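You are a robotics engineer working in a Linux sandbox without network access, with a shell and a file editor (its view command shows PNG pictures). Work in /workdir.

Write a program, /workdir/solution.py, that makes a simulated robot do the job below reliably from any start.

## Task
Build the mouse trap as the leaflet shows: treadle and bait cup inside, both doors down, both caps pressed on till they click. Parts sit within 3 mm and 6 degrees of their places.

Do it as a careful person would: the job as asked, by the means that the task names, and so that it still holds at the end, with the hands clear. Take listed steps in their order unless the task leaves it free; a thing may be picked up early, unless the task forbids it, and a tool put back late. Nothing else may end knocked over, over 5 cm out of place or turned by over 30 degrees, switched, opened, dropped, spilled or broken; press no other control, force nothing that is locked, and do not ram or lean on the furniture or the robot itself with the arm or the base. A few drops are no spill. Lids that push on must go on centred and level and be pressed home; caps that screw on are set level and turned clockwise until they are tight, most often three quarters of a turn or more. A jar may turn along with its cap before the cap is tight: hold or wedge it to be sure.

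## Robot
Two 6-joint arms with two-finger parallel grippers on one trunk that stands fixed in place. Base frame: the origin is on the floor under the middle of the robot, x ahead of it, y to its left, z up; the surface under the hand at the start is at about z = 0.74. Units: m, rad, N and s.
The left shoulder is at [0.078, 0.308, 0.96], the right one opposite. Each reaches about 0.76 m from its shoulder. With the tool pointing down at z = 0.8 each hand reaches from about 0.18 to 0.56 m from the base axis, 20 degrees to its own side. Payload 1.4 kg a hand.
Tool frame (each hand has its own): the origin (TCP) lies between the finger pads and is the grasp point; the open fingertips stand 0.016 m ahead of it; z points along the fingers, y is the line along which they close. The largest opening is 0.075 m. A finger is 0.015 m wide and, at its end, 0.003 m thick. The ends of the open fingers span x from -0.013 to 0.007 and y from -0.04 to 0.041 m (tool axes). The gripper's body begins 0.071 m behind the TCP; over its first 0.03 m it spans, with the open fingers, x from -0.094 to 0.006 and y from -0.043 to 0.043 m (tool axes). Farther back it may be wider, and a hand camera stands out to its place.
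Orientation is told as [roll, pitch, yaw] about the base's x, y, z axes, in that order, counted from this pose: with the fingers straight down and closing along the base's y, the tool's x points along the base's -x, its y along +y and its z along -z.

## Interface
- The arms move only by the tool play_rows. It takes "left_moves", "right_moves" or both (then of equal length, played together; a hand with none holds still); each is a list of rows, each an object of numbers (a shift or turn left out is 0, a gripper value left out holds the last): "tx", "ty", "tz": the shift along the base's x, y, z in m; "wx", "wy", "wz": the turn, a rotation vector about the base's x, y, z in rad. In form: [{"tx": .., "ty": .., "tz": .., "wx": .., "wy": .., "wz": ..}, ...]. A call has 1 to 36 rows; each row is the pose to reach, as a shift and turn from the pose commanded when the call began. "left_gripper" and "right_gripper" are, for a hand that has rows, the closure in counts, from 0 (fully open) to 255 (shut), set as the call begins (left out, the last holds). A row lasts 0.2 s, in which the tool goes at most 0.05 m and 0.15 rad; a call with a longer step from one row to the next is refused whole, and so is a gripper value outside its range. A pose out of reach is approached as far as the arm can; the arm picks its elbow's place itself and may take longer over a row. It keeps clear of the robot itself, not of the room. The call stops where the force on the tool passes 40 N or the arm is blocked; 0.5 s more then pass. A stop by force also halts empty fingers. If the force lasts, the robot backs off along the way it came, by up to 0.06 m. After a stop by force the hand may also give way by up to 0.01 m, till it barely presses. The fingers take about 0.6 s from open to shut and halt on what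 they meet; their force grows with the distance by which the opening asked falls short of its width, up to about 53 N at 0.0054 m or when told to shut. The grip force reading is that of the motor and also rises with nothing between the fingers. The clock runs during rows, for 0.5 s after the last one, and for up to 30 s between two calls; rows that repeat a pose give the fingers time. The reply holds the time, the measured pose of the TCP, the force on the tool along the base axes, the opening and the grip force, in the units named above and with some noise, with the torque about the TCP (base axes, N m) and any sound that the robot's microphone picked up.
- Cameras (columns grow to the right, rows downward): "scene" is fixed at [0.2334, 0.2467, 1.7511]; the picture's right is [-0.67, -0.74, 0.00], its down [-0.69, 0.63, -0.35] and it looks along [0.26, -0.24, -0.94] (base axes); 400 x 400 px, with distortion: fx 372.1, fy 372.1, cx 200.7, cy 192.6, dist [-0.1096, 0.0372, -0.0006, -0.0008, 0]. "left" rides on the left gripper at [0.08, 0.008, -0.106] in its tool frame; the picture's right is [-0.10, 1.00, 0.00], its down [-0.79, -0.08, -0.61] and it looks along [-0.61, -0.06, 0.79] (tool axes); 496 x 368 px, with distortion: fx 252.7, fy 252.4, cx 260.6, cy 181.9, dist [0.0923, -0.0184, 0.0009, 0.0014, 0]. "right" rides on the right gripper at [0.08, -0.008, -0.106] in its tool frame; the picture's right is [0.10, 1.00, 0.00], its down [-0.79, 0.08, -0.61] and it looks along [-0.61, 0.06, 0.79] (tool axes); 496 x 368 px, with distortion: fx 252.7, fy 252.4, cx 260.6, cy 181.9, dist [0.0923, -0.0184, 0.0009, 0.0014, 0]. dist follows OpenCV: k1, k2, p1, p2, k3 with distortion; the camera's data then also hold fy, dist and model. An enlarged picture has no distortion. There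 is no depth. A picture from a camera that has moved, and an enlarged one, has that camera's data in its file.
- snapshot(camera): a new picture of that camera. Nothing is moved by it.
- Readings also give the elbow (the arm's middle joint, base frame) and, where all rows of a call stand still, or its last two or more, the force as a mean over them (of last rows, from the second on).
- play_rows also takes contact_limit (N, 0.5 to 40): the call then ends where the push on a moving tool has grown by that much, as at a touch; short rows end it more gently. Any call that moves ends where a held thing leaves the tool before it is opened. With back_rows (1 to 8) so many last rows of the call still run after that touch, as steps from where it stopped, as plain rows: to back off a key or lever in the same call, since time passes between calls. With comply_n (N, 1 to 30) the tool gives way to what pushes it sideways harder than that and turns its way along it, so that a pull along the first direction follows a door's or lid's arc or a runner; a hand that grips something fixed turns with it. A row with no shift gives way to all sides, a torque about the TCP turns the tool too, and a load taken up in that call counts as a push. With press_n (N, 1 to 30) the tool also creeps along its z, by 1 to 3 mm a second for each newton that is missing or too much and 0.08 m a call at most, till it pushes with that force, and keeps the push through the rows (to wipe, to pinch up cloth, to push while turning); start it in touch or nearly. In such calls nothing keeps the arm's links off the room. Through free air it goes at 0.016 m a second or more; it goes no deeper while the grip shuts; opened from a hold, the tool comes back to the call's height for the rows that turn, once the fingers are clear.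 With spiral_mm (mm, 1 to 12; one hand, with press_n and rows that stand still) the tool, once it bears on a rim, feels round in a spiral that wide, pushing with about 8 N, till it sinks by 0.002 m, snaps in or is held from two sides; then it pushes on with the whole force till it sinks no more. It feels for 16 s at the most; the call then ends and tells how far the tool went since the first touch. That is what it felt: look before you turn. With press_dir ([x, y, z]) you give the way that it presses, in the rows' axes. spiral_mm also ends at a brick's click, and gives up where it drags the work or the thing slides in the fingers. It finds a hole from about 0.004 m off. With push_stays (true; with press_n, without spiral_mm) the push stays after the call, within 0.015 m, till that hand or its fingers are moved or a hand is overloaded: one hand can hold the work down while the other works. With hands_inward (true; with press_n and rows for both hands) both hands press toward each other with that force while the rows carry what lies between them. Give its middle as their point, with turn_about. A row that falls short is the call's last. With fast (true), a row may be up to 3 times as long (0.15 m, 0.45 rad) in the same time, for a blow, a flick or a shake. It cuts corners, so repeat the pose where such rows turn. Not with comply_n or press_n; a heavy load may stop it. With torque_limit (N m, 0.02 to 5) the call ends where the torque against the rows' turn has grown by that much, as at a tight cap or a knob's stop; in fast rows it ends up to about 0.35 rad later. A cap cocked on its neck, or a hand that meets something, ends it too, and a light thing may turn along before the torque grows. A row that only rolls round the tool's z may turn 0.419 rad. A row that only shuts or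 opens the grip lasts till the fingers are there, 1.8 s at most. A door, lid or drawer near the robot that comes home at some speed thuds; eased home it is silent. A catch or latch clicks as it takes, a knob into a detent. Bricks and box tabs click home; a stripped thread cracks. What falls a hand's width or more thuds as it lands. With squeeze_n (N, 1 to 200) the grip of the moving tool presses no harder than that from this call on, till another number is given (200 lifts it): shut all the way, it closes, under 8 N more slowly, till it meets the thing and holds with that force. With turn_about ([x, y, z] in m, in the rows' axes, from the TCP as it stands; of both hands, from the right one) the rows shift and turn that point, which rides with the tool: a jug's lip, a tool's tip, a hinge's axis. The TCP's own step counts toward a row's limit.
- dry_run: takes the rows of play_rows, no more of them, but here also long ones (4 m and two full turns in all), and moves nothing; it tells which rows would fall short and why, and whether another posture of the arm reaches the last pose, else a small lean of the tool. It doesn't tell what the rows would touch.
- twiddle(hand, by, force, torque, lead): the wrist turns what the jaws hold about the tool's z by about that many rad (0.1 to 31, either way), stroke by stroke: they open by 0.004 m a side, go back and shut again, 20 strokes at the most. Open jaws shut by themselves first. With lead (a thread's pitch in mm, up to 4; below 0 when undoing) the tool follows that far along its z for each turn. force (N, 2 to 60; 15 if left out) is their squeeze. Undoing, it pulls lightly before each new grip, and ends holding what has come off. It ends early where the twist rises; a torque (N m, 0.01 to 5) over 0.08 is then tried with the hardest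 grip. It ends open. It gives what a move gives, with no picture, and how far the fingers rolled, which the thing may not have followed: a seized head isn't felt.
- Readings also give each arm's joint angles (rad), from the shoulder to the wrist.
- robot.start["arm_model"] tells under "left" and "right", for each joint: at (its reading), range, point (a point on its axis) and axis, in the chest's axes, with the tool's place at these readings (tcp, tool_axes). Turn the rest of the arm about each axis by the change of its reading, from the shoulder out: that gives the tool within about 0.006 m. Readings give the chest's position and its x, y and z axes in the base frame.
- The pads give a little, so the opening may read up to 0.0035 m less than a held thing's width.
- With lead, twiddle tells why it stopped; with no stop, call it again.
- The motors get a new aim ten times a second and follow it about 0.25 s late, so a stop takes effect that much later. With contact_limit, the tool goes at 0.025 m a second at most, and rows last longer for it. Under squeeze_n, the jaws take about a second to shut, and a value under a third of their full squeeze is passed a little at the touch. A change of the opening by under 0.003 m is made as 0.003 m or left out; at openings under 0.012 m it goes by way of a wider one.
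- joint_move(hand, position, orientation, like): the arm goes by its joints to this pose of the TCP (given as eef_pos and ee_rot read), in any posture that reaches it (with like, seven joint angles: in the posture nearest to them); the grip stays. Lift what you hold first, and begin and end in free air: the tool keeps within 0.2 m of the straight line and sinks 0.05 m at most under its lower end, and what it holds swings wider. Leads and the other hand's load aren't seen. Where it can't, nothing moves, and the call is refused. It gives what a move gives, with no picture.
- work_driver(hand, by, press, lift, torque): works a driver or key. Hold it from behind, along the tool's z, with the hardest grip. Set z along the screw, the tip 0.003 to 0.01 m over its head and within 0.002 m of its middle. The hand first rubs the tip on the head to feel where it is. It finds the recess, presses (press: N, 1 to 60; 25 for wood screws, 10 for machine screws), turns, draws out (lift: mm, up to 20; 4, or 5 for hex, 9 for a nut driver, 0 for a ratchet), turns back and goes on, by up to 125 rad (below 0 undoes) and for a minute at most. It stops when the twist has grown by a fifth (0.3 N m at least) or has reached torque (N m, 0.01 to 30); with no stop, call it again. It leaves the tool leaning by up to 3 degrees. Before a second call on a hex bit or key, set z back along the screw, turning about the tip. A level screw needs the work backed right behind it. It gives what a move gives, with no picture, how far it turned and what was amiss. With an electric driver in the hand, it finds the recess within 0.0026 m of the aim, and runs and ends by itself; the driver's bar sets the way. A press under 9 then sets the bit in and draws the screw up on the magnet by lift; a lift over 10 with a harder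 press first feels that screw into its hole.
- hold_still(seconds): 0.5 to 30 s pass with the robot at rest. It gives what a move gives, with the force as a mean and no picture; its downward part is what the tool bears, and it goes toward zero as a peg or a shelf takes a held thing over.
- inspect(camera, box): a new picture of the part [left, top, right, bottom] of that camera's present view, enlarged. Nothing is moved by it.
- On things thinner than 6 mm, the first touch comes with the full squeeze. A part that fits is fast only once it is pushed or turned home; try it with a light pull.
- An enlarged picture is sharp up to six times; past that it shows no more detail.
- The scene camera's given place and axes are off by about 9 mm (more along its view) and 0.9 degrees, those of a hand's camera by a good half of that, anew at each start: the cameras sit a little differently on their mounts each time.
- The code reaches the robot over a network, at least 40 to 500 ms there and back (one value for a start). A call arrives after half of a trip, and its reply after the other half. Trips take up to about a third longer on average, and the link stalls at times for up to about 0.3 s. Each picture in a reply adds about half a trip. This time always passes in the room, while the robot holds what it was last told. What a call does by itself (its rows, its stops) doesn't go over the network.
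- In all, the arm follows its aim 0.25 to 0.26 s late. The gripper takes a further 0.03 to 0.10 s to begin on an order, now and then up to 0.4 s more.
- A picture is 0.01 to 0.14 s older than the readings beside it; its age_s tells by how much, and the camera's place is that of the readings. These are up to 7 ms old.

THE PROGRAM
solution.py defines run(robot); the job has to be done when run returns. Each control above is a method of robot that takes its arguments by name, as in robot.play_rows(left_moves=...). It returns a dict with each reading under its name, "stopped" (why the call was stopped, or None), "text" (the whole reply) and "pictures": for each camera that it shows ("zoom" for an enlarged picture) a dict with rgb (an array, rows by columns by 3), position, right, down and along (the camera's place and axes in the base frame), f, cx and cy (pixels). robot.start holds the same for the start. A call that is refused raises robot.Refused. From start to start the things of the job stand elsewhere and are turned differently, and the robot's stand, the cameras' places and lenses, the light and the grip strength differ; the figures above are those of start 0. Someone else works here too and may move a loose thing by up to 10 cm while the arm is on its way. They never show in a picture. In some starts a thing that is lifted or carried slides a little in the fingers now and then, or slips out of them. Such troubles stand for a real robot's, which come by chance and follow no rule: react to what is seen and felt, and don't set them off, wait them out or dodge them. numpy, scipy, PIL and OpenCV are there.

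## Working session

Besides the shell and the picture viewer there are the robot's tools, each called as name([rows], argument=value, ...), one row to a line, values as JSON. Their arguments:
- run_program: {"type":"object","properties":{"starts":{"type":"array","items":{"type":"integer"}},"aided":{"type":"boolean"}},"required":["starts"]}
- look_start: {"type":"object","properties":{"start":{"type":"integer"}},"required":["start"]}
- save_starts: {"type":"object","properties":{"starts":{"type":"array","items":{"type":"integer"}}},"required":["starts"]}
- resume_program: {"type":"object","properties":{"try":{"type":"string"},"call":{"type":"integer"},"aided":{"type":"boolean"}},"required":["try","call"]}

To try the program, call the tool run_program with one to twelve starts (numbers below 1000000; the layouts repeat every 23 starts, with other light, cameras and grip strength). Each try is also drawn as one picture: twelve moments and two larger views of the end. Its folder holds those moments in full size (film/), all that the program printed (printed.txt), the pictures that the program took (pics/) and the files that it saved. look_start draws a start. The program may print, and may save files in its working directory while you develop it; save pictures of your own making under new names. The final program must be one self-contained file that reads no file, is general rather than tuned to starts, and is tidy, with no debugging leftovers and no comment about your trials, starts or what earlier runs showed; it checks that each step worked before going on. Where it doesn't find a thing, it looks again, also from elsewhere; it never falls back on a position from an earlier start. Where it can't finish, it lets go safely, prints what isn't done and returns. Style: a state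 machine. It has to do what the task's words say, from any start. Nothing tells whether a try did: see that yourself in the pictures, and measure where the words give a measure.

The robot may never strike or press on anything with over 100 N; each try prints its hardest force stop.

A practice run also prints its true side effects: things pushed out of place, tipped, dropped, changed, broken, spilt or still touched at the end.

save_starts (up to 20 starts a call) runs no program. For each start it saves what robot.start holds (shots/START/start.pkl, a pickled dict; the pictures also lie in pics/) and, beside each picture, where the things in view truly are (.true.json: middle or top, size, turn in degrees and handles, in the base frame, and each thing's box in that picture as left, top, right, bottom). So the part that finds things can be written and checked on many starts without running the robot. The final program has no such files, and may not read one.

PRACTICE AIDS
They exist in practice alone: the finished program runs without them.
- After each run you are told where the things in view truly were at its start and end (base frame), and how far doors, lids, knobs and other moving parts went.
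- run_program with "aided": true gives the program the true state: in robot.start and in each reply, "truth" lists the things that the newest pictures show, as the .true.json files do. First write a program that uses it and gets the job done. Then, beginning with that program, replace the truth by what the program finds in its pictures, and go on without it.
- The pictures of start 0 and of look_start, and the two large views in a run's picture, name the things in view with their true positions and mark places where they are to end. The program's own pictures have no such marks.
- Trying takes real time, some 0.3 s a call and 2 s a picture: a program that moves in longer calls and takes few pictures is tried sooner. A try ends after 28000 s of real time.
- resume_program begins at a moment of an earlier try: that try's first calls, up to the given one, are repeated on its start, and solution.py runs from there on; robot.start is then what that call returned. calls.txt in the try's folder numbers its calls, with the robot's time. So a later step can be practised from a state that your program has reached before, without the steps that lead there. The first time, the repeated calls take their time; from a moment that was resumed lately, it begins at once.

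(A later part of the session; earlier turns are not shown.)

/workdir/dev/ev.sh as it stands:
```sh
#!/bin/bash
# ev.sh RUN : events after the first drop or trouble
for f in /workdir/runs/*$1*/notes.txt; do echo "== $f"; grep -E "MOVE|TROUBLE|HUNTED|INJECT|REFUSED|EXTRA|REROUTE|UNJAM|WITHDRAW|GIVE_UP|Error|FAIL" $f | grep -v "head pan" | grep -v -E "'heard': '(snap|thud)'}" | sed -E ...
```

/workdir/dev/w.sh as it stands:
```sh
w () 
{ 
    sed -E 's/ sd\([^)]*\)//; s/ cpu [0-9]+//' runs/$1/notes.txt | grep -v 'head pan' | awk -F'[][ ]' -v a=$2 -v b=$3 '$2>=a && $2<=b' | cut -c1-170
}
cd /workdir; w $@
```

run_program(starts=[74,75,76,100,101,103,84,85,86,88,89,90])

```text
start 74: the program ran to its end; ended at 1432 s after 930 calls; force stops 0; side effects: none; picture: runs/035_start74/film.png
truly, at the start (base frame, m): trap board middle [0.538, 0.047, 0.784], turned -73.0 degrees; trap treadle middle [0.362, 0.144, 0.754], turned 46.0 degrees; bait cup middle [0.406, 0.232, 0.752], turned 33.0 degrees; mesh tunnel middle [0.502, 0.316, 0.77], turned 121.0 degrees; carrying handle middle [0.404, -0.016, 0.759], turned 24.0 degrees; door guide middle [0.43, 0.464, 0.779], turned -93.0 degrees; drop door middle [0.51, -0.201, 0.797], turned -90.0 degrees; door guide middle [0.322, 0.245, 0.779], turned -97.0 degrees; drop door middle [0.51, -0.257, 0.797], turned -90.0 degrees; push cap middle [0.367, 0.062, 0.748], turned 164.0 degrees; push cap middle [0.4, -0.238, 0.748], turned 30.0 degrees
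truly, at the end (base frame, m): trap board middle [0.375, -0.085, 0.784], turned -103.0 degrees; trap treadle middle [0.38, -0.062, 0.768], turned -103.0 degrees; bait cup middle [0.366, -0.121, 0.766], turned -9.0 degrees; mesh tunnel middle [0.375, -0.084, 0.784], turned 77.0 degrees; carrying handle middle [0.375, -0.085, 0.833], turned -103.0 degrees; door guide middle [0.357, -0.161, 0.793], turned -104.0 degrees; drop door middle [0.358, -0.161, 0.805], turned 76.0 degrees; door guide middle [0.393, -0.008, 0.793], turned -103.0 degrees; drop door middle [0.394, -0.008, 0.805], turned -103.0 degrees; push cap middle [0.333, -0.075, 0.827], turned 108.0 degrees; push cap middle [0.416, -0.094, 0.827], turned 34.0 degrees
unjam: the door does not go into its place
The trap is built.
calls 930 cpu 233

start 75: the program ran to its end; ended at 1089 s after 707 calls; force stops 0; side effects: none; picture: runs/035_start75/film.png
truly, at the start (base frame, m): trap board middle [0.54, 0.148, 0.784], turned -90.0 degrees; trap treadle middle [0.518, -0.016, 0.754], turned 1.0 degrees; bait cup middle [0.631, 0.004, 0.752], turned -174.0 degrees; mesh tunnel middle [0.499, 0.311, 0.77], turned -177.0 degrees; carrying handle middle [0.417, 0.133, 0.759], turned 42.0 degrees; door guide middle [0.459, 0.428, 0.779], turned -68.0 degrees; drop door middle [0.56, -0.151, 0.797], turned -90.0 degrees; door guide middle [0.412, 0.368, 0.779], turned -92.0 degrees; drop door middle [0.56, -0.207, 0.797], turned -90.0 degrees; push cap middle [0.469, -0.16, 0.748], turned 98.0 degrees; push cap middle [0.469, -0.093, 0.748], turned -116.0 degrees
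truly, at the end (base frame, m): trap board middle [0.404, -0.012, 0.784], turned -89.0 degrees; trap treadle middle [0.404, 0.011, 0.768], turned -89.0 degrees; bait cup middle [0.405, -0.05, 0.766], turned -176.0 degrees; mesh tunnel middle [0.405, -0.011, 0.784], turned 91.0 degrees; carrying handle middle [0.405, -0.012, 0.833], turned 91.0 degrees; door guide middle [0.406, -0.091, 0.793], turned -89.0 degrees; drop door middle [0.404, 0.066, 0.805], turned -89.0 degrees; door guide middle [0.404, 0.067, 0.793], turned -89.0 degrees; drop door middle [0.406, -0.091, 0.805], turned -89.0 degrees; push cap middle [0.447, -0.011, 0.827], turned 113.0 degrees; push cap middle [0.361, -0.012, 0.827], turned -133.0 degrees
The trap is built.
calls 707 cpu 193

start 76: the program ran to its end; ended at 1095 s after 718 calls; force stops 0; side effects: none; picture: runs/035_start76/film.png
truly, at the start (base frame, m): trap board middle [0.459, -0.323, 0.784], turned -139.0 degrees; trap treadle middle [0.553, -0.01, 0.754], turned 115.0 degrees; bait cup middle [0.338, -0.181, 0.752], turned -12.0 degrees; mesh tunnel middle [0.581, -0.147, 0.77], turned 41.0 degrees; carrying handle middle [0.367, -0.122, 0.759], turned 57.0 degrees; door guide middle [0.721, 0.032, 0.779], turned -115.0 degrees; drop door middle [0.289, -0.432, 0.797], turned -135.0 degrees; door guide middle [0.502, -0.093, 0.779], turned -171.0 degrees; drop door middle [0.25, -0.472, 0.797], turned -135.0 degrees; push cap middle [0.343, -0.296, 0.748], turned -132.0 degrees; push cap middle [0.316, -0.265, 0.748], turned 45.0 degrees; mouse trap leaflet middle [0.669, -0.379, 0.873], turned -132.0 degrees
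truly, at the end (base frame, m): trap board middle [0.459, -0.323, 0.784], turned -139.0 degrees; trap treadle middle [0.477, -0.309, 0.768], turned -139.0 degrees; bait cup middle [0.43, -0.348, 0.766], turned -44.0 degrees; mesh tunnel middle [0.459, -0.323, 0.784], turned 41.0 degrees; carrying handle middle [0.459, -0.324, 0.833], turned 41.0 degrees; door guide middle [0.519, -0.272, 0.793], turned -139.0 degrees; drop door middle [0.399, -0.375, 0.805], turned -140.0 degrees; door guide middle [0.4, -0.374, 0.793], turned 40.0 degrees; drop door middle [0.519, -0.273, 0.805], turned -139.0 degrees; push cap middle [0.487, -0.356, 0.827], turned -163.0 degrees; push cap middle [0.431, -0.291, 0.827], turned -2.0 degrees
The trap is built.
calls 718 cpu 163

start 100: the program ran to its end; ended at 1268 s after 719 calls; force stops 0; side effects: none; picture: runs/035_start100/film.png
truly, at the start (base frame, m): trap board middle [0.527, 0.133, 0.784], turned 61.0 degrees; trap treadle middle [0.724, 0.422, 0.754], turned 36.0 degrees; bait cup middle [0.456, -0.153, 0.752], turned -99.0 degrees; mesh tunnel middle [0.587, 0.348, 0.77], turned 20.0 degrees; carrying handle middle [0.376, -0.153, 0.759], turned 156.0 degrees; door guide middle [0.508, 0.499, 0.779], turned -89.0 degrees; drop door middle [0.56, -0.151, 0.797], turned -90.0 degrees; door guide middle [0.489, 0.435, 0.779], turned -99.0 degrees; drop door middle [0.56, -0.207, 0.797], turned -90.0 degrees; push cap middle [0.374, -0.042, 0.748], turned 64.0 degrees; push cap middle [0.35, 0.151, 0.748], turned -128.0 degrees
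truly, at the end (base frame, m): trap board middle [0.445, 0.002, 0.784], turned 121.0 degrees; trap treadle middle [0.457, -0.018, 0.768], turned 121.0 degrees; bait cup middle [0.426, 0.034, 0.766], turned -52.0 degrees; mesh tunnel middle [0.445, 0.002, 0.784], turned -59.0 degrees; carrying handle middle [0.445, 0.002, 0.833], turned 122.0 degrees; door guide middle [0.405, 0.069, 0.793], turned -59.0 degrees; drop door middle [0.405, 0.07, 0.805], turned -59.0 degrees; door guide middle [0.485, -0.066, 0.793], turned -59.0 degrees; drop door middle [0.485, -0.066, 0.805], turned -59.0 degrees; push cap middle [0.408, -0.02, 0.827], turned 79.0 degrees; push cap middle [0.482, 0.024, 0.827], turned -143.0 degrees
The trap is built.
calls 719 cpu 269

start 101: the program ran to its end; ended at 1088 s after 800 calls; force stops 0; side effects: none; picture: runs/035_start101/film.png
truly, at the start (base frame, m): trap board middle [0.548, 0.205, 0.784], turned 10.0 degrees; trap treadle middle [0.614, 0.398, 0.754], turned 153.0 degrees; bait cup middle [0.337, 0.112, 0.752], turned -25.0 degrees; mesh tunnel middle [0.601, 0.511, 0.77], turned 179.0 degrees; carrying handle middle [0.456, -0.014, 0.759], turned -151.0 degrees; door guide middle [0.459, 0.488, 0.779], turned -56.0 degrees; drop door middle [0.56, -0.151, 0.797], turned -90.0 degrees; door guide middle [0.437, 0.363, 0.779], turned -78.0 degrees; drop door middle [0.56, -0.207, 0.797], turned -90.0 degrees; push cap middle [0.403, 0.211, 0.748], turned -107.0 degrees; push cap middle [0.434, -0.225, 0.748], turned -37.0 degrees
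truly, at the end (base frame, m): trap board middle [0.419, -0.052, 0.784], turned 87.0 degrees; trap treadle middle [0.417, -0.074, 0.768], turned 87.0 degrees; bait cup middle [0.421, -0.014, 0.766], turned -44.0 degrees; mesh tunnel middle [0.419, -0.052, 0.784], turned 87.0 degrees; carrying handle middle [0.418, -0.052, 0.833], turned 87.0 degrees; door guide middle [0.415, -0.131, 0.793], turned -93.0 degrees; drop door middle [0.422, 0.027, 0.805], turned -93.0 degrees; door guide middle [0.422, 0.026, 0.793], turned -93.0 degrees; drop door middle [0.415, -0.132, 0.805], turned -93.0 degrees; push cap middle [0.376, -0.05, 0.827], turned -110.0 degrees; push cap middle [0.462, -0.054, 0.827], turned -25.0 degrees
The trap is built.
calls 800 cpu 167

start 103: the program ran to its end; ended at 1005 s after 680 calls; force stops 0; side effects: none; picture: runs/035_start103/film.png
truly, at the start (base frame, m): trap board middle [0.52, 0.208, 0.784], turned 62.0 degrees; trap treadle middle [0.341, 0.2, 0.754], turned 102.0 degrees; bait cup middle [0.34, -0.031, 0.752], turned -172.0 degrees; mesh tunnel middle [0.651, 0.483, 0.77], turned -169.0 degrees; carrying handle middle [0.49, -0.016, 0.759], turned 146.0 degrees; door guide middle [0.428, 0.447, 0.779], turned -68.0 degrees; drop door middle [0.56, -0.151, 0.797], turned -90.0 degrees; door guide middle [0.427, 0.363, 0.779], turned -90.0 degrees; drop door middle [0.56, -0.207, 0.797], turned -90.0 degrees; push cap middle [0.465, -0.1, 0.748], turned 65.0 degrees; push cap middle [0.348, 0.102, 0.748], turned -53.0 degrees
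truly, at the end (base frame, m): trap board middle [0.433, -0.057, 0.784], turned 92.0 degrees; trap treadle middle [0.434, -0.08, 0.768], turned 91.0 degrees; bait cup middle [0.432, -0.019, 0.766], turned 176.0 degrees; mesh tunnel middle [0.433, -0.057, 0.784], turned 92.0 degrees; carrying handle middle [0.433, -0.056, 0.833], turned 92.0 degrees; door guide middle [0.435, -0.136, 0.793], turned -88.0 degrees; drop door middle [0.432, 0.022, 0.805], turned -88.0 degrees; door guide middle [0.431, 0.022, 0.793], turned -88.0 degrees; drop door middle [0.436, -0.136, 0.805], turned -88.0 degrees; push cap middle [0.39, -0.058, 0.827], turned 52.0 degrees; push cap middle [0.476, -0.056, 0.827], turned -81.0 degrees
The trap is built.
calls 680 cpu 155

start 84: the program ran to its end; ended at 1385 s after 850 calls; force stops 1, the hardest at 46 N; side effects: none; picture: runs/035_start84/film.png
truly, at the start (base frame, m): trap board middle [0.452, 0.211, 0.784], turned 109.0 degrees; trap treadle middle [0.333, -0.009, 0.754], turned 153.0 degrees; bait cup middle [0.313, 0.422, 0.752], turned -18.0 degrees; mesh tunnel middle [0.395, 0.539, 0.77], turned 152.0 degrees; carrying handle middle [0.325, -0.239, 0.759], turned -163.0 degrees; door guide middle [0.407, 0.421, 0.779], turned -74.0 degrees; drop door middle [0.46, -0.151, 0.797], turned -90.0 degrees; door guide middle [0.364, 0.372, 0.779], turned -94.0 degrees; drop door middle [0.46, -0.207, 0.797], turned -90.0 degrees; push cap middle [0.246, 0.251, 0.748], turned -43.0 degrees; push cap middle [0.229, 0.159, 0.748], turned -22.0 degrees; mouse trap leaflet middle [0.694, 0.15, 0.873], turned -90.0 degrees
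truly, at the end (base frame, m): trap board middle [0.327, -0.003, 0.784], turned 94.0 degrees; trap treadle middle [0.329, -0.027, 0.768], turned 94.0 degrees; bait cup middle [0.325, 0.035, 0.766], turned -147.0 degrees; mesh tunnel middle [0.327, -0.002, 0.784], turned 94.0 degrees; carrying handle middle [0.327, -0.004, 0.833], turned -86.0 degrees; door guide middle [0.322, 0.076, 0.793], turned -86.0 degrees; drop door middle [0.333, -0.082, 0.805], turned -86.0 degrees; door guide middle [0.332, -0.082, 0.793], turned -86.0 degrees; drop door middle [0.323, 0.075, 0.805], turned -86.0 degrees; push cap middle [0.284, -0.006, 0.827], turned 19.0 degrees; push cap middle [0.37, 0.0, 0.827], turned 43.0 degrees
carry: there is no clear way
carry: there is no clear way
The trap is built.
calls 850 cpu 222

start 85: the program ran to its end; ended at 872 s after 644 calls; force stops 0; side effects: none; picture: runs/035_start85/film.png
truly, at the start (base frame, m): trap board middle [0.517, 0.141, 0.784], turned 99.0 degrees; trap treadle middle [0.397, 0.082, 0.754], turned -169.0 degrees; bait cup middle [0.39, 0.183, 0.752], turned -120.0 degrees; mesh tunnel middle [0.579, 0.412, 0.77], turned 12.0 degrees; carrying handle middle [0.639, 0.019, 0.759], turned 11.0 degrees; door guide middle [0.465, 0.511, 0.779], turned -99.0 degrees; drop door middle [0.56, -0.151, 0.797], turned -90.0 degrees; door guide middle [0.417, 0.361, 0.779], turned -126.0 degrees; drop door middle [0.56, -0.207, 0.797], turned -90.0 degrees; push cap middle [0.438, -0.04, 0.748], turned 95.0 degrees; push cap middle [0.339, 0.066, 0.748], turned -132.0 degrees
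truly, at the end (base frame, m): trap board middle [0.416, -0.071, 0.784], turned 84.0 degrees; trap treadle middle [0.414, -0.094, 0.768], turned 84.0 degrees; bait cup middle [0.42, -0.033, 0.766], turned -142.0 degrees; mesh tunnel middle [0.417, -0.07, 0.784], turned -96.0 degrees; carrying handle middle [0.417, -0.071, 0.833], turned 84.0 degrees; door guide middle [0.408, -0.15, 0.793], turned -96.0 degrees; drop door middle [0.409, -0.15, 0.805], turned -96.0 degrees; door guide middle [0.424, 0.007, 0.793], turned -96.0 degrees; drop door middle [0.425, 0.007, 0.805], turned -96.0 degrees; push cap middle [0.373, -0.067, 0.827], turned 73.0 degrees; push cap middle [0.459, -0.076, 0.827], turned -169.0 degrees
The trap is built.
calls 644 cpu 150

start 86: the program ran to its end; ended at 1593 s after 1092 calls; force stops 0; side effects: none; picture: runs/035_start86/film.png
truly, at the start (base frame, m): trap board middle [0.539, 0.027, 0.784], turned -98.0 degrees; trap treadle middle [0.349, 0.052, 0.754], turned -75.0 degrees; bait cup middle [0.532, 0.185, 0.752], turned -177.0 degrees; mesh tunnel middle [0.584, 0.308, 0.77], turned -115.0 degrees; carrying handle middle [0.443, -0.299, 0.759], turned -169.0 degrees; door guide middle [0.455, 0.354, 0.779], turned -79.0 degrees; drop door middle [0.56, -0.251, 0.797], turned -90.0 degrees; door guide middle [0.438, 0.271, 0.779], turned -98.0 degrees; drop door middle [0.56, -0.307, 0.797], turned -90.0 degrees; push cap middle [0.409, 0.143, 0.748], turned -79.0 degrees; push cap middle [0.494, -0.363, 0.748], turned 61.0 degrees
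truly, at the end (base frame, m): trap board middle [0.418, -0.047, 0.784], turned -99.0 degrees; trap treadle middle [0.422, -0.024, 0.768], turned -98.0 degrees; bait cup middle [0.412, -0.085, 0.766], turned 158.0 degrees; mesh tunnel middle [0.419, -0.046, 0.784], turned 81.0 degrees; carrying handle middle [0.418, -0.048, 0.833], turned -98.0 degrees; door guide middle [0.407, -0.125, 0.793], turned -99.0 degrees; drop door middle [0.431, 0.031, 0.805], turned -98.0 degrees; door guide middle [0.43, 0.031, 0.793], turned -98.0 degrees; drop door middle [0.408, -0.125, 0.805], turned -99.0 degrees; push cap middle [0.375, -0.041, 0.827], turned -73.0 degrees; push cap middle [0.46, -0.053, 0.827], turned 99.0 degrees
carry: the treadle has slipped out of the fingers
carry: the handle has slipped out of the fingers
lift: the cap has slipped out of the fingers
The trap is built.
calls 1092 cpu 364

start 88: the program ran to its end; ended at 1107 s after 685 calls; force stops 0; side effects: none; picture: runs/035_start88/film.png
truly, at the start (base frame, m): trap board middle [0.482, 0.179, 0.784], turned 56.0 degrees; trap treadle middle [0.433, 0.563, 0.754], turned -155.0 degrees; bait cup middle [0.359, -0.03, 0.752], turned -1.0 degrees; mesh tunnel middle [0.63, 0.448, 0.77], turned 71.0 degrees; carrying handle middle [0.554, -0.037, 0.759], turned 55.0 degrees; door guide middle [0.507, 0.472, 0.779], turned -92.0 degrees; drop door middle [0.56, -0.151, 0.797], turned -90.0 degrees; door guide middle [0.406, 0.394, 0.779], turned -89.0 degrees; drop door middle [0.56, -0.207, 0.797], turned -90.0 degrees; push cap middle [0.627, 0.114, 0.748], turned 45.0 degrees; push cap middle [0.417, 0.004, 0.748], turned 149.0 degrees
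truly, at the end (base frame, m): trap board middle [0.423, -0.156, 0.784], turned 70.0 degrees; trap treadle middle [0.415, -0.178, 0.768], turned 70.0 degrees; bait cup middle [0.435, -0.121, 0.766], turned -4.0 degrees; mesh tunnel middle [0.422, -0.156, 0.784], turned 71.0 degrees; carrying handle middle [0.423, -0.157, 0.833], turned 71.0 degrees; door guide middle [0.449, -0.082, 0.793], turned -109.0 degrees; drop door middle [0.45, -0.083, 0.805], turned -109.0 degrees; door guide middle [0.396, -0.231, 0.793], turned 70.0 degrees; drop door middle [0.396, -0.231, 0.805], turned -110.0 degrees; push cap middle [0.382, -0.142, 0.827], turned 11.0 degrees; push cap middle [0.463, -0.17, 0.827], turned 115.0 degrees
The trap is built.
calls 685 cpu 150

start 89: the program ran to its end; ended at 2793 s after 1346 calls; force stops 0; side effects: none; picture: runs/035_start89/film.png
truly, at the start (base frame, m): trap board middle [0.496, 0.094, 0.784], turned -71.0 degrees; trap treadle middle [0.372, 0.262, 0.754], turned -99.0 degrees; bait cup middle [0.488, 0.275, 0.752], turned -83.0 degrees; mesh tunnel middle [0.582, 0.338, 0.77], turned -81.0 degrees; carrying handle middle [0.494, -0.316, 0.759], turned -31.0 degrees; door guide middle [0.548, 0.508, 0.779], turned -83.0 degrees; drop door middle [0.56, -0.151, 0.797], turned -90.0 degrees; door guide middle [0.434, 0.419, 0.779], turned -119.0 degrees; drop door middle [0.56, -0.207, 0.797], turned -90.0 degrees; push cap middle [0.378, 0.153, 0.748], turned -129.0 degrees; push cap middle [0.53, -0.105, 0.748], turned 134.0 degrees
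truly, at the end (base frame, m): trap board middle [0.427, -0.078, 0.784], turned -100.0 degrees; trap treadle middle [0.432, -0.055, 0.768], turned -100.0 degrees; bait cup middle [0.421, -0.115, 0.766], turned -149.0 degrees; mesh tunnel middle [0.427, -0.078, 0.784], turned -100.0 degrees; carrying handle middle [0.427, -0.077, 0.833], turned -100.0 degrees; door guide middle [0.414, -0.156, 0.793], turned -100.0 degrees; drop door middle [0.442, 0.0, 0.805], turned -100.0 degrees; door guide middle [0.441, 0.0, 0.793], turned -100.0 degrees; drop door middle [0.414, -0.155, 0.805], turned -100.0 degrees; push cap middle [0.385, -0.07, 0.827], turned -139.0 degrees; push cap middle [0.469, -0.085, 0.827], turned 63.0 degrees
The trap is built.
calls 1346 cpu 855

start 90: the program ran to its end; ended at 1093 s after 772 calls; force stops 0; side effects: none; picture: runs/035_start90/film.png
truly, at the start (base frame, m): trap board middle [0.546, 0.154, 0.784], turned 1.0 degrees; trap treadle middle [0.574, 0.287, 0.754], turned 13.0 degrees; bait cup middle [0.394, 0.002, 0.752], turned 142.0 degrees; mesh tunnel middle [0.592, 0.405, 0.77], turned 96.0 degrees; carrying handle middle [0.458, -0.149, 0.759], turned 28.0 degrees; door guide middle [0.44, 0.315, 0.779], turned -81.0 degrees; drop door middle [0.56, -0.251, 0.797], turned -90.0 degrees; door guide middle [0.472, 0.258, 0.779], turned -85.0 degrees; drop door middle [0.56, -0.307, 0.797], turned -90.0 degrees; push cap middle [0.622, -0.079, 0.748], turned -101.0 degrees; push cap middle [0.44, -0.018, 0.748], turned -8.0 degrees
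truly, at the end (base frame, m): trap board middle [0.448, -0.366, 0.784], turned -58.0 degrees; trap treadle middle [0.436, -0.347, 0.768], turned -58.0 degrees; bait cup middle [0.468, -0.399, 0.766], turned 68.0 degrees; mesh tunnel middle [0.448, -0.367, 0.784], turned -58.0 degrees; carrying handle middle [0.447, -0.367, 0.833], turned 122.0 degrees; door guide middle [0.489, -0.434, 0.793], turned 122.0 degrees; drop door middle [0.489, -0.434, 0.805], turned 122.0 degrees; door guide middle [0.406, -0.3, 0.793], turned 122.0 degrees; drop door middle [0.405, -0.301, 0.805], turned 122.0 degrees; push cap middle [0.411, -0.389, 0.827], turned -130.0 degrees; push cap middle [0.484, -0.344, 0.827], turned -37.0 degrees
The trap is built.
calls 772 cpu 151
```

```bash
cd /workdir/dev; ./ev.sh 035_start84 1 | cut -c1-125; ./ev.sh 035_start89 1 | cut -c1-125; ./ev.sh 035_start74 | cut -c1-125 | awk '{printf "%s; ", $0} END {print ""}'
```

```text
== /workdir/runs/035_start84/notes.txt
[102] MOVE treadle right 12 w4 0.1 0.0 [ 0.3309 -0.0028] -> [ 0.45 -0.325]
[138] MOVE board left 5 w6 0.0 0.0 [0.4472 0.2184] -> [0.325 0. ]
[172] MOVE treadle right 0 w4 0.0 0.2 [ 0.4496 -0.3275] -> [ 0.5 -0.3]
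[193] TROUBLE there is no clear way
[207] REROUTE
[226] MOVE treadle right 0 w4 0.0 0.2 [ 0.4484 -0.3263] -> [ 0.525 -0.3 ]
[245] TROUBLE there is no clear way
[259] REROUTE
[278] MOVE treadle right 0 w4 0.0 0.1 [ 0.4485 -0.3256] -> [ 0.275 -0.3 ]
[314] MOVE treadle right 0 w4 0.1 0.1 [ 0.2731 -0.302 ] -> seat
[358] MOVE cup left 12 w24 0.0 0.0 [0.3038 0.4275] -> seat
[402] MOVE guide left 12 w16 0.0 0.0 [0.399 0.4274] -> seat
[445] MOVE guide left 12 w16 0.0 0.1 [0.3565 0.3775] -> seat
[498] MOVE tunnel left 12 w56 0.4 0.4 [0.3848 0.5451] -> seat
[555] MOVE door right 12 w39 0.1 0.1 [ 0.459 -0.1414] -> seat
[620] MOVE door right 24 w39 0.4 0.3 [ 0.4606 -0.1981] -> seat
[690] MOVE handle right 12 w13 0.2 0.0 [ 0.3274 -0.2349] -> seat
[737] MOVE cap left 12 w15 0.0 0.0 [0.2245 0.1632] -> seat
[782] MOVE cap left 12 w15 0.0 0.0 [0.2406 0.2546] -> seat
[844] built cap #238 q0.00 n0 FAIL
== /workdir/runs/035_start89/notes.txt
[59] MOVE cap right 0 w15 4.2 0.0 [ 0.5314 -0.1108] -> [ 0.4 -0.275]
[66] loose #18 q0.00 n0 FAIL
[66] WITHDRAW
[67] MOVE cap right 0 w15 5.7 0.0 [ 0.5315 -0.1098] -> [ 0.4 -0.275]
[73] loose #20 q0.00 n0 FAIL
[73] WITHDRAW
[74] MOVE cap right 0 w15 7.1 0.0 [ 0.5302 -0.1109] -> [ 0.4 -0.275]
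[80] loose #22 q0.00 n0 FAIL
[80] WITHDRAW
[81] MOVE board right 30 w6 0.3 0.3 [0.4985 0.0887] -> [ 0.425 -0.075]
[114] MOVE treadle left 24 w4 0.5 0.4 [0.3753 0.2575] -> seat
[164] MOVE cup left 24 w24 0.2 0.5 [0.4908 0.2702] -> seat
[207] MOVE guide left 12 w16 0.2 0.5 [0.4387 0.4148] -> seat
[253] MOVE guide left 36 w16 1.0 1.6 [0.5531 0.5025] -> seat
[307] MOVE tunnel left 21 w56 1.6 0.0 [0.5869 0.3326] -> [0.525 0.325]
[343] MOVE tunnel left 36 w56 0.6 0.9 [0.5288 0.3252] -> seat
[420] UNJAM
[462] UNJAM
[467] REROUTE
[521] UNJAM
[567] UNJAM
[609] UNJAM
[645] UNJAM
[659] UNJAM
[682] UNJAM
[699] UNJAM
[753] MOVE door right 24 w12 1.2 1.2 [ 0.5596 -0.2123] -> seat
[815] MOVE cap right 12 w15 3.7 0.0 [ 0.5322 -0.1101] -> [ 0.4 -0.275]
[821] loose #239 q0.00 n0 FAIL
[821] WITHDRAW
[822] MOVE cap right 12 w15 5.2 0.0 [ 0.5315 -0.1111] -> [ 0.4 -0.275]
[828] loose #241 q0.00 n0 FAIL
[828] WITHDRAW
[829] MOVE cap right 12 w15 6.6 0.0 [ 0.5299 -0.11 ] -> [ 0.4 -0.275]
[835] loose #243 q0.00 n0 FAIL
[835] WITHDRAW
[836] MOVE cap right 12 w15 8.1 0.0 [ 0.5312 -0.111 ] -> [ 0.4 -0.275]
[842] loose #245 q0.00 n0 FAIL
[842] WITHDRAW
[843] MOVE cap right 12 w15 9.6 0.0 [ 0.5314 -0.1115] -> [ 0.4 -0.275]
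[849] loose #247 q0.00 n0 FAIL
[849] WITHDRAW
[850] MOVE cap right 12 w15 11.2 0.0 [ 0.5332 -0.1103] -> [ 0.4 -0.275]
[856] loose #249 q0.00 n0 FAIL
[856] WITHDRAW
[857] MOVE cap right 12 w15 12.7 0.0 [ 0.5314 -0.1103] -> [ 0.4 -0.275]
[863] loose #251 q0.00 n0 FAIL
[863] WITHDRAW
[864] MOVE cap right 12 w15 14.2 0.0 [ 0.5324 -0.1101] -> [ 0.4 -0.275]
[870] loose #253 q0.00 n0 FAIL
[870] WITHDRAW
[871] MOVE cap right 12 w15 15.7 0.0 [ 0.5319 -0.1117] -> [ 0.4 -0.275]
[877] loose #255 q0.00 n0 FAIL
[877] WITHDRAW
[878] MOVE cap right 12 w15 17.2 0.0 [ 0.532 -0.1111] -> [ 0.4 -0.275]
[884] loose #257 q0.00 n0 FAIL
[884] WITHDRAW
[885] MOVE cap right 12 w15 18.6 0.0 [ 0.5311 -0.1121] -> [ 0.4 -0.275]
[891] loose #259 q0.00 n0 FAIL
[891] WITHDRAW
[892] MOVE cap right 12 w15 20.1 0.0 [ 0.5313 -0.1123] -> [ 0.4 -0.275]
[898] loose #261 q0.00 n0 FAIL
[898] WITHDRAW
[899] MOVE cap right 12 w15 21.7 0.0 [ 0.5323 -0.1098] -> [ 0.4 -0.275]
[905] loose #263 q0.00 n0 FAIL
[905] WITHDRAW
[906] MOVE cap right 12 w15 23.2 0.0 [ 0.5313 -0.108 ] -> [ 0.4 -0.275]
[912] loose #265 q0.00 n0 FAIL
[912] WITHDRAW
[913] MOVE cap right 12 w15 24.6 0.0 [ 0.5303 -0.1105] -> [ 0.4 -0.275]
[919] loose #267 q0.00 n0 FAIL
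[919] WITHDRAW
[920] MOVE cap right 12 w15 26.1 0.0 [ 0.5318 -0.1124] -> [ 0.4 -0.275]
[926] loose #269 q0.00 n0 FAIL
[926] WITHDRAW
[927] MOVE cap right 12 w15 27.6 0.0 [ 0.531 -0.1121] -> [ 0.4 -0.275]
[933] loose #271 q0.00 n0 FAIL
[933] WITHDRAW
[934] MOVE cap right 12 w15 29.1 0.0 [ 0.5311 -0.1114] -> [ 0.4 -0.275]
[940] loose #273 q0.00 n0 FAIL
[940] WITHDRAW
[941] MOVE cap right 12 w15 30.7 0.0 [ 0.5315 -0.1089] -> [ 0.4 -0.275]
[947] loose #275 q0.00 n0 FAIL
[947] WITHDRAW
[948] MOVE cap right 12 w15 32.2 0.0 [ 0.5319 -0.1112] -> [ 0.4 -0.275]
[954] loose #277 q0.00 n0 FAIL
[954] WITHDRAW
[955] MOVE cap right 12 w15 33.6 0.0 [ 0.5316 -0.1129] -> [ 0.4 -0.275]
[961] loose #279 q0.00 n0 FAIL
[961] WITHDRAW
[962] MOVE cap right 12 w15 35.1 0.0 [ 0.5315 -0.1113] -> [ 0.4 -0.275]
[968] loose #281 q0.00 n0 FAIL
[968] WITHDRAW
[969] MOVE cap right 12 w15 36.7 0.0 [ 0.5322 -0.1118] -> [ 0.4 -0.275]
[975] loose #283 q0.00 n0 FAIL
[975] WITHDRAW
[976] MOVE cap right 12 w15 38.1 0.0 [ 0.5308 -0.1108] -> [ 0.4 -0.275]
[982] loose #285 q0.00 n0 FAIL
[982] WITHDRAW
[983] MOVE cap right 12 w15 39.7 0.0 [ 0.5322 -0.1118] -> [ 0.4 -0.275]
[989] loose #287 q0.00 n0 FAIL
[989] WITHDRAW
[990] MOVE cap right 12 w15 41.2 0.0 [ 0.5314 -0.1109] -> [ 0.4 -0.275]
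[996] loose #289 q0.00 n0 FAIL
[996] WITHDRAW
[997] MOVE cap right 12 w15 42.6 0.0 [ 0.5311 -0.1124] -> [ 0.4 -0.275]
[1003] loose #291 q0.00 n0 FAIL
[1003] WITHDRAW
[1004] MOVE cap right 12 w15 44.2 0.0 [ 0.5323 -0.1112] -> [ 0.4 -0.275]
[1010] loose #293 q0.00 n0 FAIL
[1010] WITHDRAW
[1011] MOVE cap right 12 w15 45.7 0.0 [ 0.5314 -0.11 ] -> [ 0.4 -0.275]
[1017] loose #295 q0.00 n0 FAIL
[1017] WITHDRAW
[1018] MOVE cap right 12 w15 47.2 0.0 [ 0.5321 -0.1106] -> [ 0.4 -0.275]
[1024] loose #297 q0.00 n0 FAIL
[1024] WITHDRAW
[1025] MOVE cap right 12 w15 48.7 0.0 [ 0.5323 -0.111 ] -> [ 0.4 -0.275]
[1031] loose #299 q0.00 n0 FAIL
[1031] WITHDRAW
[1032] MOVE cap right 12 w15 50.1 0.0 [ 0.5312 -0.1123] -> [ 0.4 -0.275]
[1038] loose #301 q0.00 n0 FAIL
[1038] WITHDRAW
[1039] MOVE cap right 12 w15 51.6 0.0 [ 0.5315 -0.1118] -> [ 0.4 -0.275]
[1045] loose #303 q0.00 n0 FAIL
[1045] WITHDRAW
[1046] MOVE cap right 12 w15 53.2 0.0 [ 0.5308 -0.1083] -> [ 0.4 -0.275]
[1052] loose #305 q0.00 n0 FAIL
[1052] WITHDRAW
[1053] MOVE cap right 12 w15 54.6 0.0 [ 0.5312 -0.1106] -> [ 0.4 -0.275]
[1059] loose #307 q0.00 n0 FAIL
[1059] WITHDRAW
[1060] MOVE cap right 12 w15 56.1 0.0 [ 0.5309 -0.1106] -> [ 0.4 -0.275]
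[1066] loose #309 q0.00 n0 FAIL
[1066] WITHDRAW
[1067] MOVE cap right 12 w15 57.6 0.0 [ 0.5314 -0.1115] -> [ 0.4 -0.275]
[1073] loose #311 q0.00 n0 FAIL
[1073] WITHDRAW
[1074] MOVE cap right 12 w15 59.1 0.0 [ 0.5315 -0.1126] -> [ 0.4 -0.275]
[1080] loose #313 q0.00 n0 FAIL
[1080] WITHDRAW
[1081] MOVE cap right 12 w15 60.7 0.0 [ 0.5314 -0.1111] -> [ 0.4 -0.275]
[1087] loose #315 q0.00 n0 FAIL
[1087] WITHDRAW
[1088] MOVE door right 24 w12 1.4 1.8 [ 0.5605 -0.1574] -> seat
[1149] MOVE cap right 12 w15 59.1 0.0 [ 0.5309 -0.1131] -> [ 0.4 -0.275]
[1184] MOVE handle right 0 w13 0.1 0.4 [ 0.4939 -0.3225] -> seat
[1236] MOVE cap right 12 w15 0.0 0.1 [ 0.3971 -0.2769] -> seat
[1282] MOVE cap left 24 w15 0.2 0.2 [0.3812 0.1491] -> seat
== /workdir/runs/035_start74/notes.txt; [401] REROUTE; [427] UNJAM; [439] UNJAM; [481] UNJAM; [499] UNJAM; [523] UNJAM; [541] UNJAM; [589] UNJAM; [625] UNJAM; [637] UNJAM; [652] UNJAM; [652] TROUBLE the door does not go into its place; [666] REROUTE; [707] MOVE door right 24 w39 0.8 0.2 [ 0.5153 -0.2444] -> seat; [773] MOVE handle right 12 w13 0.0 0.0 [ 0.3993 -0.3508] -> seat; 
```

```bash
cd /workdir/dev; ./w.sh 035_start84 150 232 | cut -c1-175; grep -n "STOP" ../runs/035_start84/notes.txt
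```

```text
[153 231s]  descend 0.4 (-0.42 0.62 0.41 | -0.04 -0.30 0.03) lags [-0.7, -0.8, 0.7, -0.5, 1.4, 0.1, 0.6, 0.4] F [0.2, -0.1, 0.6]
[154 233s]  grip 0.0 -> 5.5
[154 233s] LIFT
[156 235s]  held #26 q0.82 n560 d(0.31 0.41 -0.23 | -0.05 0.05 0.18) w5.5 
[156 235s] CARRY
[157 243s] SET_DOWN
[158 245s]  settle (1.07 -0.02 2.61 | 0.15 -0.22 0.08) looks 0
[159 245s]  held #27 q0.82 n560 d(-0.04 0.10 -0.06 | 0.12 -0.00 0.01) w5.5 
[168 256s]  descend 12.7 (-0.81 0.56 12.72 | 0.23 0.12 0.13) lags [-0.1, 0.3, 0.4, 0.8, 0.8, 1.5, 4.3, 8.3] F [0.9, -1.9, 19.1]
[168 256s] RELEASE
[170 261s]  grip 25.0 -> 25.5
[172 265s]  board #28 q0.78 n808 d(-0.19 -0.36 2.72 | -0.10 0.46 -0.00) 
[172 265s] VERIFY
[172 265s] PLAN
[172 265s] MOVE treadle right lean 0 w4 cost 0.0 0.2 [ 0.4496 -0.3275] -> [ 0.5 -0.3]
[172 265s] APPROACH
[174 276s]  grip 23.0 -> 23.0
[177 278s]  loose #29 q0.72 n197 d(0.07 0.06 -0.40 | -0.34 -0.32 -0.29) 
[177 278s] GRASP
[178 283s]  settle (-1.20 1.84 0.07 | 0.22 0.02 0.15) looks 0
[179 283s]  loose #30 q0.62 n172 d(0.19 -0.04 -0.63 | -0.15 -0.87 -0.40) 
[180 285s]  settle (1.08 -0.35 1.13 | -0.38 -0.00 0.09) looks 1
[181 285s]  loose #31 q0.59 n172 d(-1.40 -0.19 1.36 | -0.34 -1.05 -0.27) 
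[182 288s]  settle (-0.97 0.66 -0.37 | 0.13 -0.31 -0.11) looks 2
[183 288s]  loose #32 q0.61 n171 d(-0.68 0.01 0.06 | -0.03 -1.42 -0.92) 
[190 296s]  descend 0.1 (-0.53 0.12 0.11 | -0.27 -0.02 0.11) lags [-0.4, -0.6, 0.2, 0.4, 0.5, 0.6, -0.1, 0.1] F [-1.2, -0.8, 0.3]
[191 299s]  grip 0.0 -> 3.0
[191 299s] LIFT
[193 301s]  held #33 q0.85 n133 d(-0.29 0.00 -0.99 | -0.32 0.44 -0.02) w3.0 
[193 301s] CARRY
[193 301s] TROUBLE there is no clear way
[193 301s] RECOVER
[195 308s] FIND_BOARD
[207 314s]  scene board 
[207 314s] REROUTE
[208 314s]  held #34 q0.84 n133 d(0.06 -0.02 0.01 | -0.03 -0.19 0.11) w3.0 
[208 314s] CARRY
[209 328s] SET_DOWN
[210 330s]  settle (-1.75 -0.33 3.08 | -0.01 -0.14 0.51) looks 0
[211 330s]  held #35 q0.82 n133 d(-0.01 -0.01 -0.03 | 0.01 0.07 -0.03) w3.0 
[221 343s]  descend 7.9 (-0.15 -1.06 7.92 | -0.23 0.07 0.08) lags [0.7, 0.2, 1.0, 1.0, 0.6, 1.0, 4.2, 7.9] F [-0.7, -0.1, 14.9]
[221 343s] RELEASE
[223 347s]  grip 23.0 -> 23.0
[226 350s]  loose #36 q0.69 n195 d(-0.16 -0.09 0.33 | -0.40 0.14 0.03) 
[226 350s] PLAN
[226 350s] MOVE treadle right lean 0 w4 cost 0.0 0.2 [ 0.4484 -0.3263] -> [ 0.525 -0.3  ]
[226 350s] APPROACH
[228 363s]  grip 23.0 -> 23.0
[231 364s]  loose #37 q0.70 n196 d(0.03 0.01 -0.24 | -0.17 -0.33 -0.20) 
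[231 364s] GRASP
[232 369s]  settle (-0.38 0.21 2.66 | -0.28 -0.11 0.12) looks 0
158:[309 492s] STOP stopped in row 2 (right hand): the force on the tool passed its limit at 46 N (the readings are from after the
```

```bash
cd /workdir/dev; ./w.sh 035_start89 365 753 | grep -E "descend|UNJAM|REROUTE|INSERT|RELEASE|   off" | awk '/ off /{last=$0; if(d){print; d=0}; next} /INSERT/{print last; next} /descend/{d=1} {print}' | sed -E 's/lags \[[^]]*\]//; s/ [0-9]+s\]/]/' | cut -c1-125 | head -84
```

```text
[379]   off (0.60 -0.62 80.07 | -0.46 0.08 0.04) side 0.89 up 80.07 F [1.5, -1.2, -0.5]
[398]  descend 9.9 (-1.34 -1.43 9.88 | 0.37 -0.62 -0.50)  F [-0.5, 0.0, 8.3]
[400]   off (0.27 1.16 9.74 | -1.04 -1.34 0.52) side 1.94 up 9.73 F [-0.5, 0.0, 8.3]
[408]  descend 13.0 (2.45 -1.98 12.96 | -0.04 -1.80 -0.72)  F [-1.5, 2.4, 6.9]
[410]   off (1.94 1.39 9.22 | -0.59 -1.42 1.00) side 3.61 up 9.20 F [-1.5, 2.4, 6.9]
[418]  descend 10.7 (1.24 -1.27 10.68 | 0.30 -1.92 -0.92)  F [1.2, -0.3, 9.5]
[420]   off (3.16 1.33 9.31 | -0.58 -1.79 0.73) side 4.21 up 9.28 F [1.2, -0.3, 9.5]
[420] UNJAM
[431]   off (-0.68 0.13 80.70 | 0.16 0.09 0.29) side 0.92 up 80.70 F [1.3, -1.0, 0.3]
[450]  descend 10.8 (-0.04 -0.67 10.82 | 0.38 -0.54 -0.21)  F [0.5, 0.5, 8.2]
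[452]   off (0.52 1.18 8.96 | -1.02 -1.76 0.58) side 2.12 up 8.95 F [0.5, 0.5, 8.2]
[460]  descend 11.3 (3.61 -3.45 11.26 | -0.33 -2.32 0.16)  F [-2.8, 4.5, 7.7]
[462]   off (5.44 4.79 9.67 | 0.75 -2.89 0.60) side 7.97 up 9.62 F [-2.8, 4.5, 7.7]
[462] UNJAM
[467] REROUTE
[480]   off (0.32 -0.00 80.45 | -0.24 0.01 -0.41) side 0.85 up 80.45 F [2.1, -0.6, -0.1]
[499]  descend 10.6 (0.02 -2.42 10.61 | 0.44 -1.10 -0.18)  F [-1.2, 3.2, 7.6]
[501]   off (3.92 1.83 9.77 | -0.38 -2.70 0.95) side 5.31 up 9.75 F [-1.2, 3.2, 7.6]
[509]  descend 12.6 (0.16 -5.04 12.64 | -0.09 -2.69 -0.31)  F [2.0, -0.6, 6.1]
[511]   off (3.42 0.41 8.13 | -0.37 -0.60 -0.30) side 3.71 up 8.11 F [2.0, -0.6, 6.1]
[519]  descend 11.5 (0.96 -2.06 11.53 | 0.16 -2.29 -0.06)  F [1.4, 0.5, 7.1]
[521]   off (4.01 0.69 8.99 | -0.30 -1.92 0.11) side 4.17 up 8.97 F [1.4, 0.5, 7.1]
[521] UNJAM
[526]   off (-0.44 0.32 82.89 | -0.33 -0.08 -0.16) side 0.78 up 82.89 F [-1.3, 0.6, -0.4]
[545]  descend 10.1 (0.11 -2.15 10.09 | 0.04 -1.11 0.21)  F [0.5, 1.1, 6.9]
[547]   off (3.44 1.15 8.01 | -0.09 -1.05 0.30) side 3.83 up 8.03 F [0.5, 1.1, 6.9]
[555]  descend 10.9 (0.76 -5.18 10.94 | 0.30 -1.70 -0.52)  F [1.1, 0.8, 7.6]
[557]   off (4.64 1.05 8.79 | -0.59 -2.13 0.43) side 5.10 up 8.76 F [1.1, 0.8, 7.6]
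[565]  descend 10.0 (-0.04 -3.03 9.95 | 0.47 -2.23 -0.55)  F [1.4, 0.5, 6.5]
[567]   off (5.07 0.47 8.57 | -0.39 -1.98 -0.55) side 5.55 up 8.53 F [1.4, 0.5, 6.5]
[567] UNJAM
[578]   off (-0.24 0.38 81.05 | 0.09 -0.07 -0.18) side 0.80 up 81.05 F [0.7, -0.4, 0.2]
[597]  descend 9.9 (-0.18 -1.65 9.92 | 0.12 -0.48 -0.22)  F [-0.1, 1.4, 6.0]
[599]   off (3.18 1.35 8.78 | 0.03 -1.94 0.86) side 4.33 up 8.76 F [-0.1, 1.4, 6.0]
[607]  descend 10.4 (1.32 -3.56 10.40 | 0.14 -1.98 -0.52)  F [1.3, 1.2, 5.6]
[609]   off (6.13 0.99 7.98 | -0.92 -1.65 -0.04) side 6.31 up 7.94 F [1.3, 1.2, 5.6]
[609] UNJAM
[614]   off (-0.67 0.81 82.08 | -0.61 1.73 -0.19) side 1.15 up 82.08 F [1.3, -1.0, 0.3]
[633]  descend 9.6 (-1.52 -3.49 9.55 | 0.34 -1.04 0.12)  F [0.1, 0.3, 6.5]
[635]   off (3.83 1.40 9.02 | -0.27 -2.44 0.10) side 4.16 up 9.01 F [0.1, 0.3, 6.5]
[643]  descend 10.2 (0.28 -5.19 10.17 | 0.60 -2.52 -0.29)  F [0.3, 0.0, 6.5]
[645]   off (6.51 0.25 9.11 | -0.31 -2.93 -0.45) side 6.91 up 9.05 F [0.3, 0.0, 6.5]
[645] UNJAM
[653]   off (0.72 0.23 81.42 | 0.42 -0.12 0.04) side 0.96 up 81.42 F [0.2, -0.3, 0.8]
[657]  descend 79.6 (-1.46 -6.06 79.56 | 0.37 -2.48 0.36)  F [0.7, 0.1, 7.8]
[659]   off (8.92 -0.71 78.77 | -0.06 -2.48 -0.23) side 9.59 up 78.71 F [0.7, 0.1, 7.8]
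[659] UNJAM
[676]   off (-0.34 1.51 82.54 | -0.16 -0.11 -0.04) side 1.64 up 82.54 F [0.6, 0.2, 0.7]
[680]  descend 78.4 (-0.60 -3.81 78.38 | 0.22 -1.53 0.06)  F [0.1, 0.4, 6.2]
[682]   off (3.00 1.50 78.28 | 0.48 -2.91 0.27) side 5.44 up 78.18 F [0.1, 0.4, 6.2]
[682] UNJAM
[693]   off (-0.05 1.17 82.64 | 0.22 0.01 0.15) side 1.23 up 82.65 F [-1.0, -1.4, -0.3]
[697]  descend 78.3 (-0.78 -5.05 78.27 | -0.04 -1.81 0.18)  F [0.9, -0.5, 6.7]
[699]   off (2.76 0.56 79.04 | 0.25 -0.71 -0.28) side 3.90 up 79.01 F [0.9, -0.5, 6.7]
[699] UNJAM
[704]   off (-1.09 -0.37 81.32 | -0.22 0.24 0.23) side 1.11 up 81.32 F [-1.0, 1.0, 0.1]
[722]  descend 14.2 (0.91 -1.73 14.23 | -0.05 -1.13 0.13)  F [0.3, 2.6, 5.9]
[724]   off (3.87 1.65 11.03 | 0.27 -1.33 -0.21) side 4.44 up 11.01 F [0.3, 2.6, 5.9]
[733]  descend 11.6 (0.68 -3.05 11.65 | 0.55 -2.12 -0.05)  F [-2.0, 3.3, 9.6]
[735]   off (1.53 1.16 10.26 | -0.50 -0.05 -1.20) side 3.41 up 10.25 F [-2.0, 3.3, 9.6]
[745]  descend 6.2 (1.32 -2.99 6.18 | 0.50 -2.50 0.62)  F [-0.1, 3.0, 5.1]
[747]   off (3.99 -0.37 0.88 | -0.92 -1.04 -0.94) side 4.70 up 0.86 F [-0.1, 3.0, 5.1]
[747] RELEASE
```

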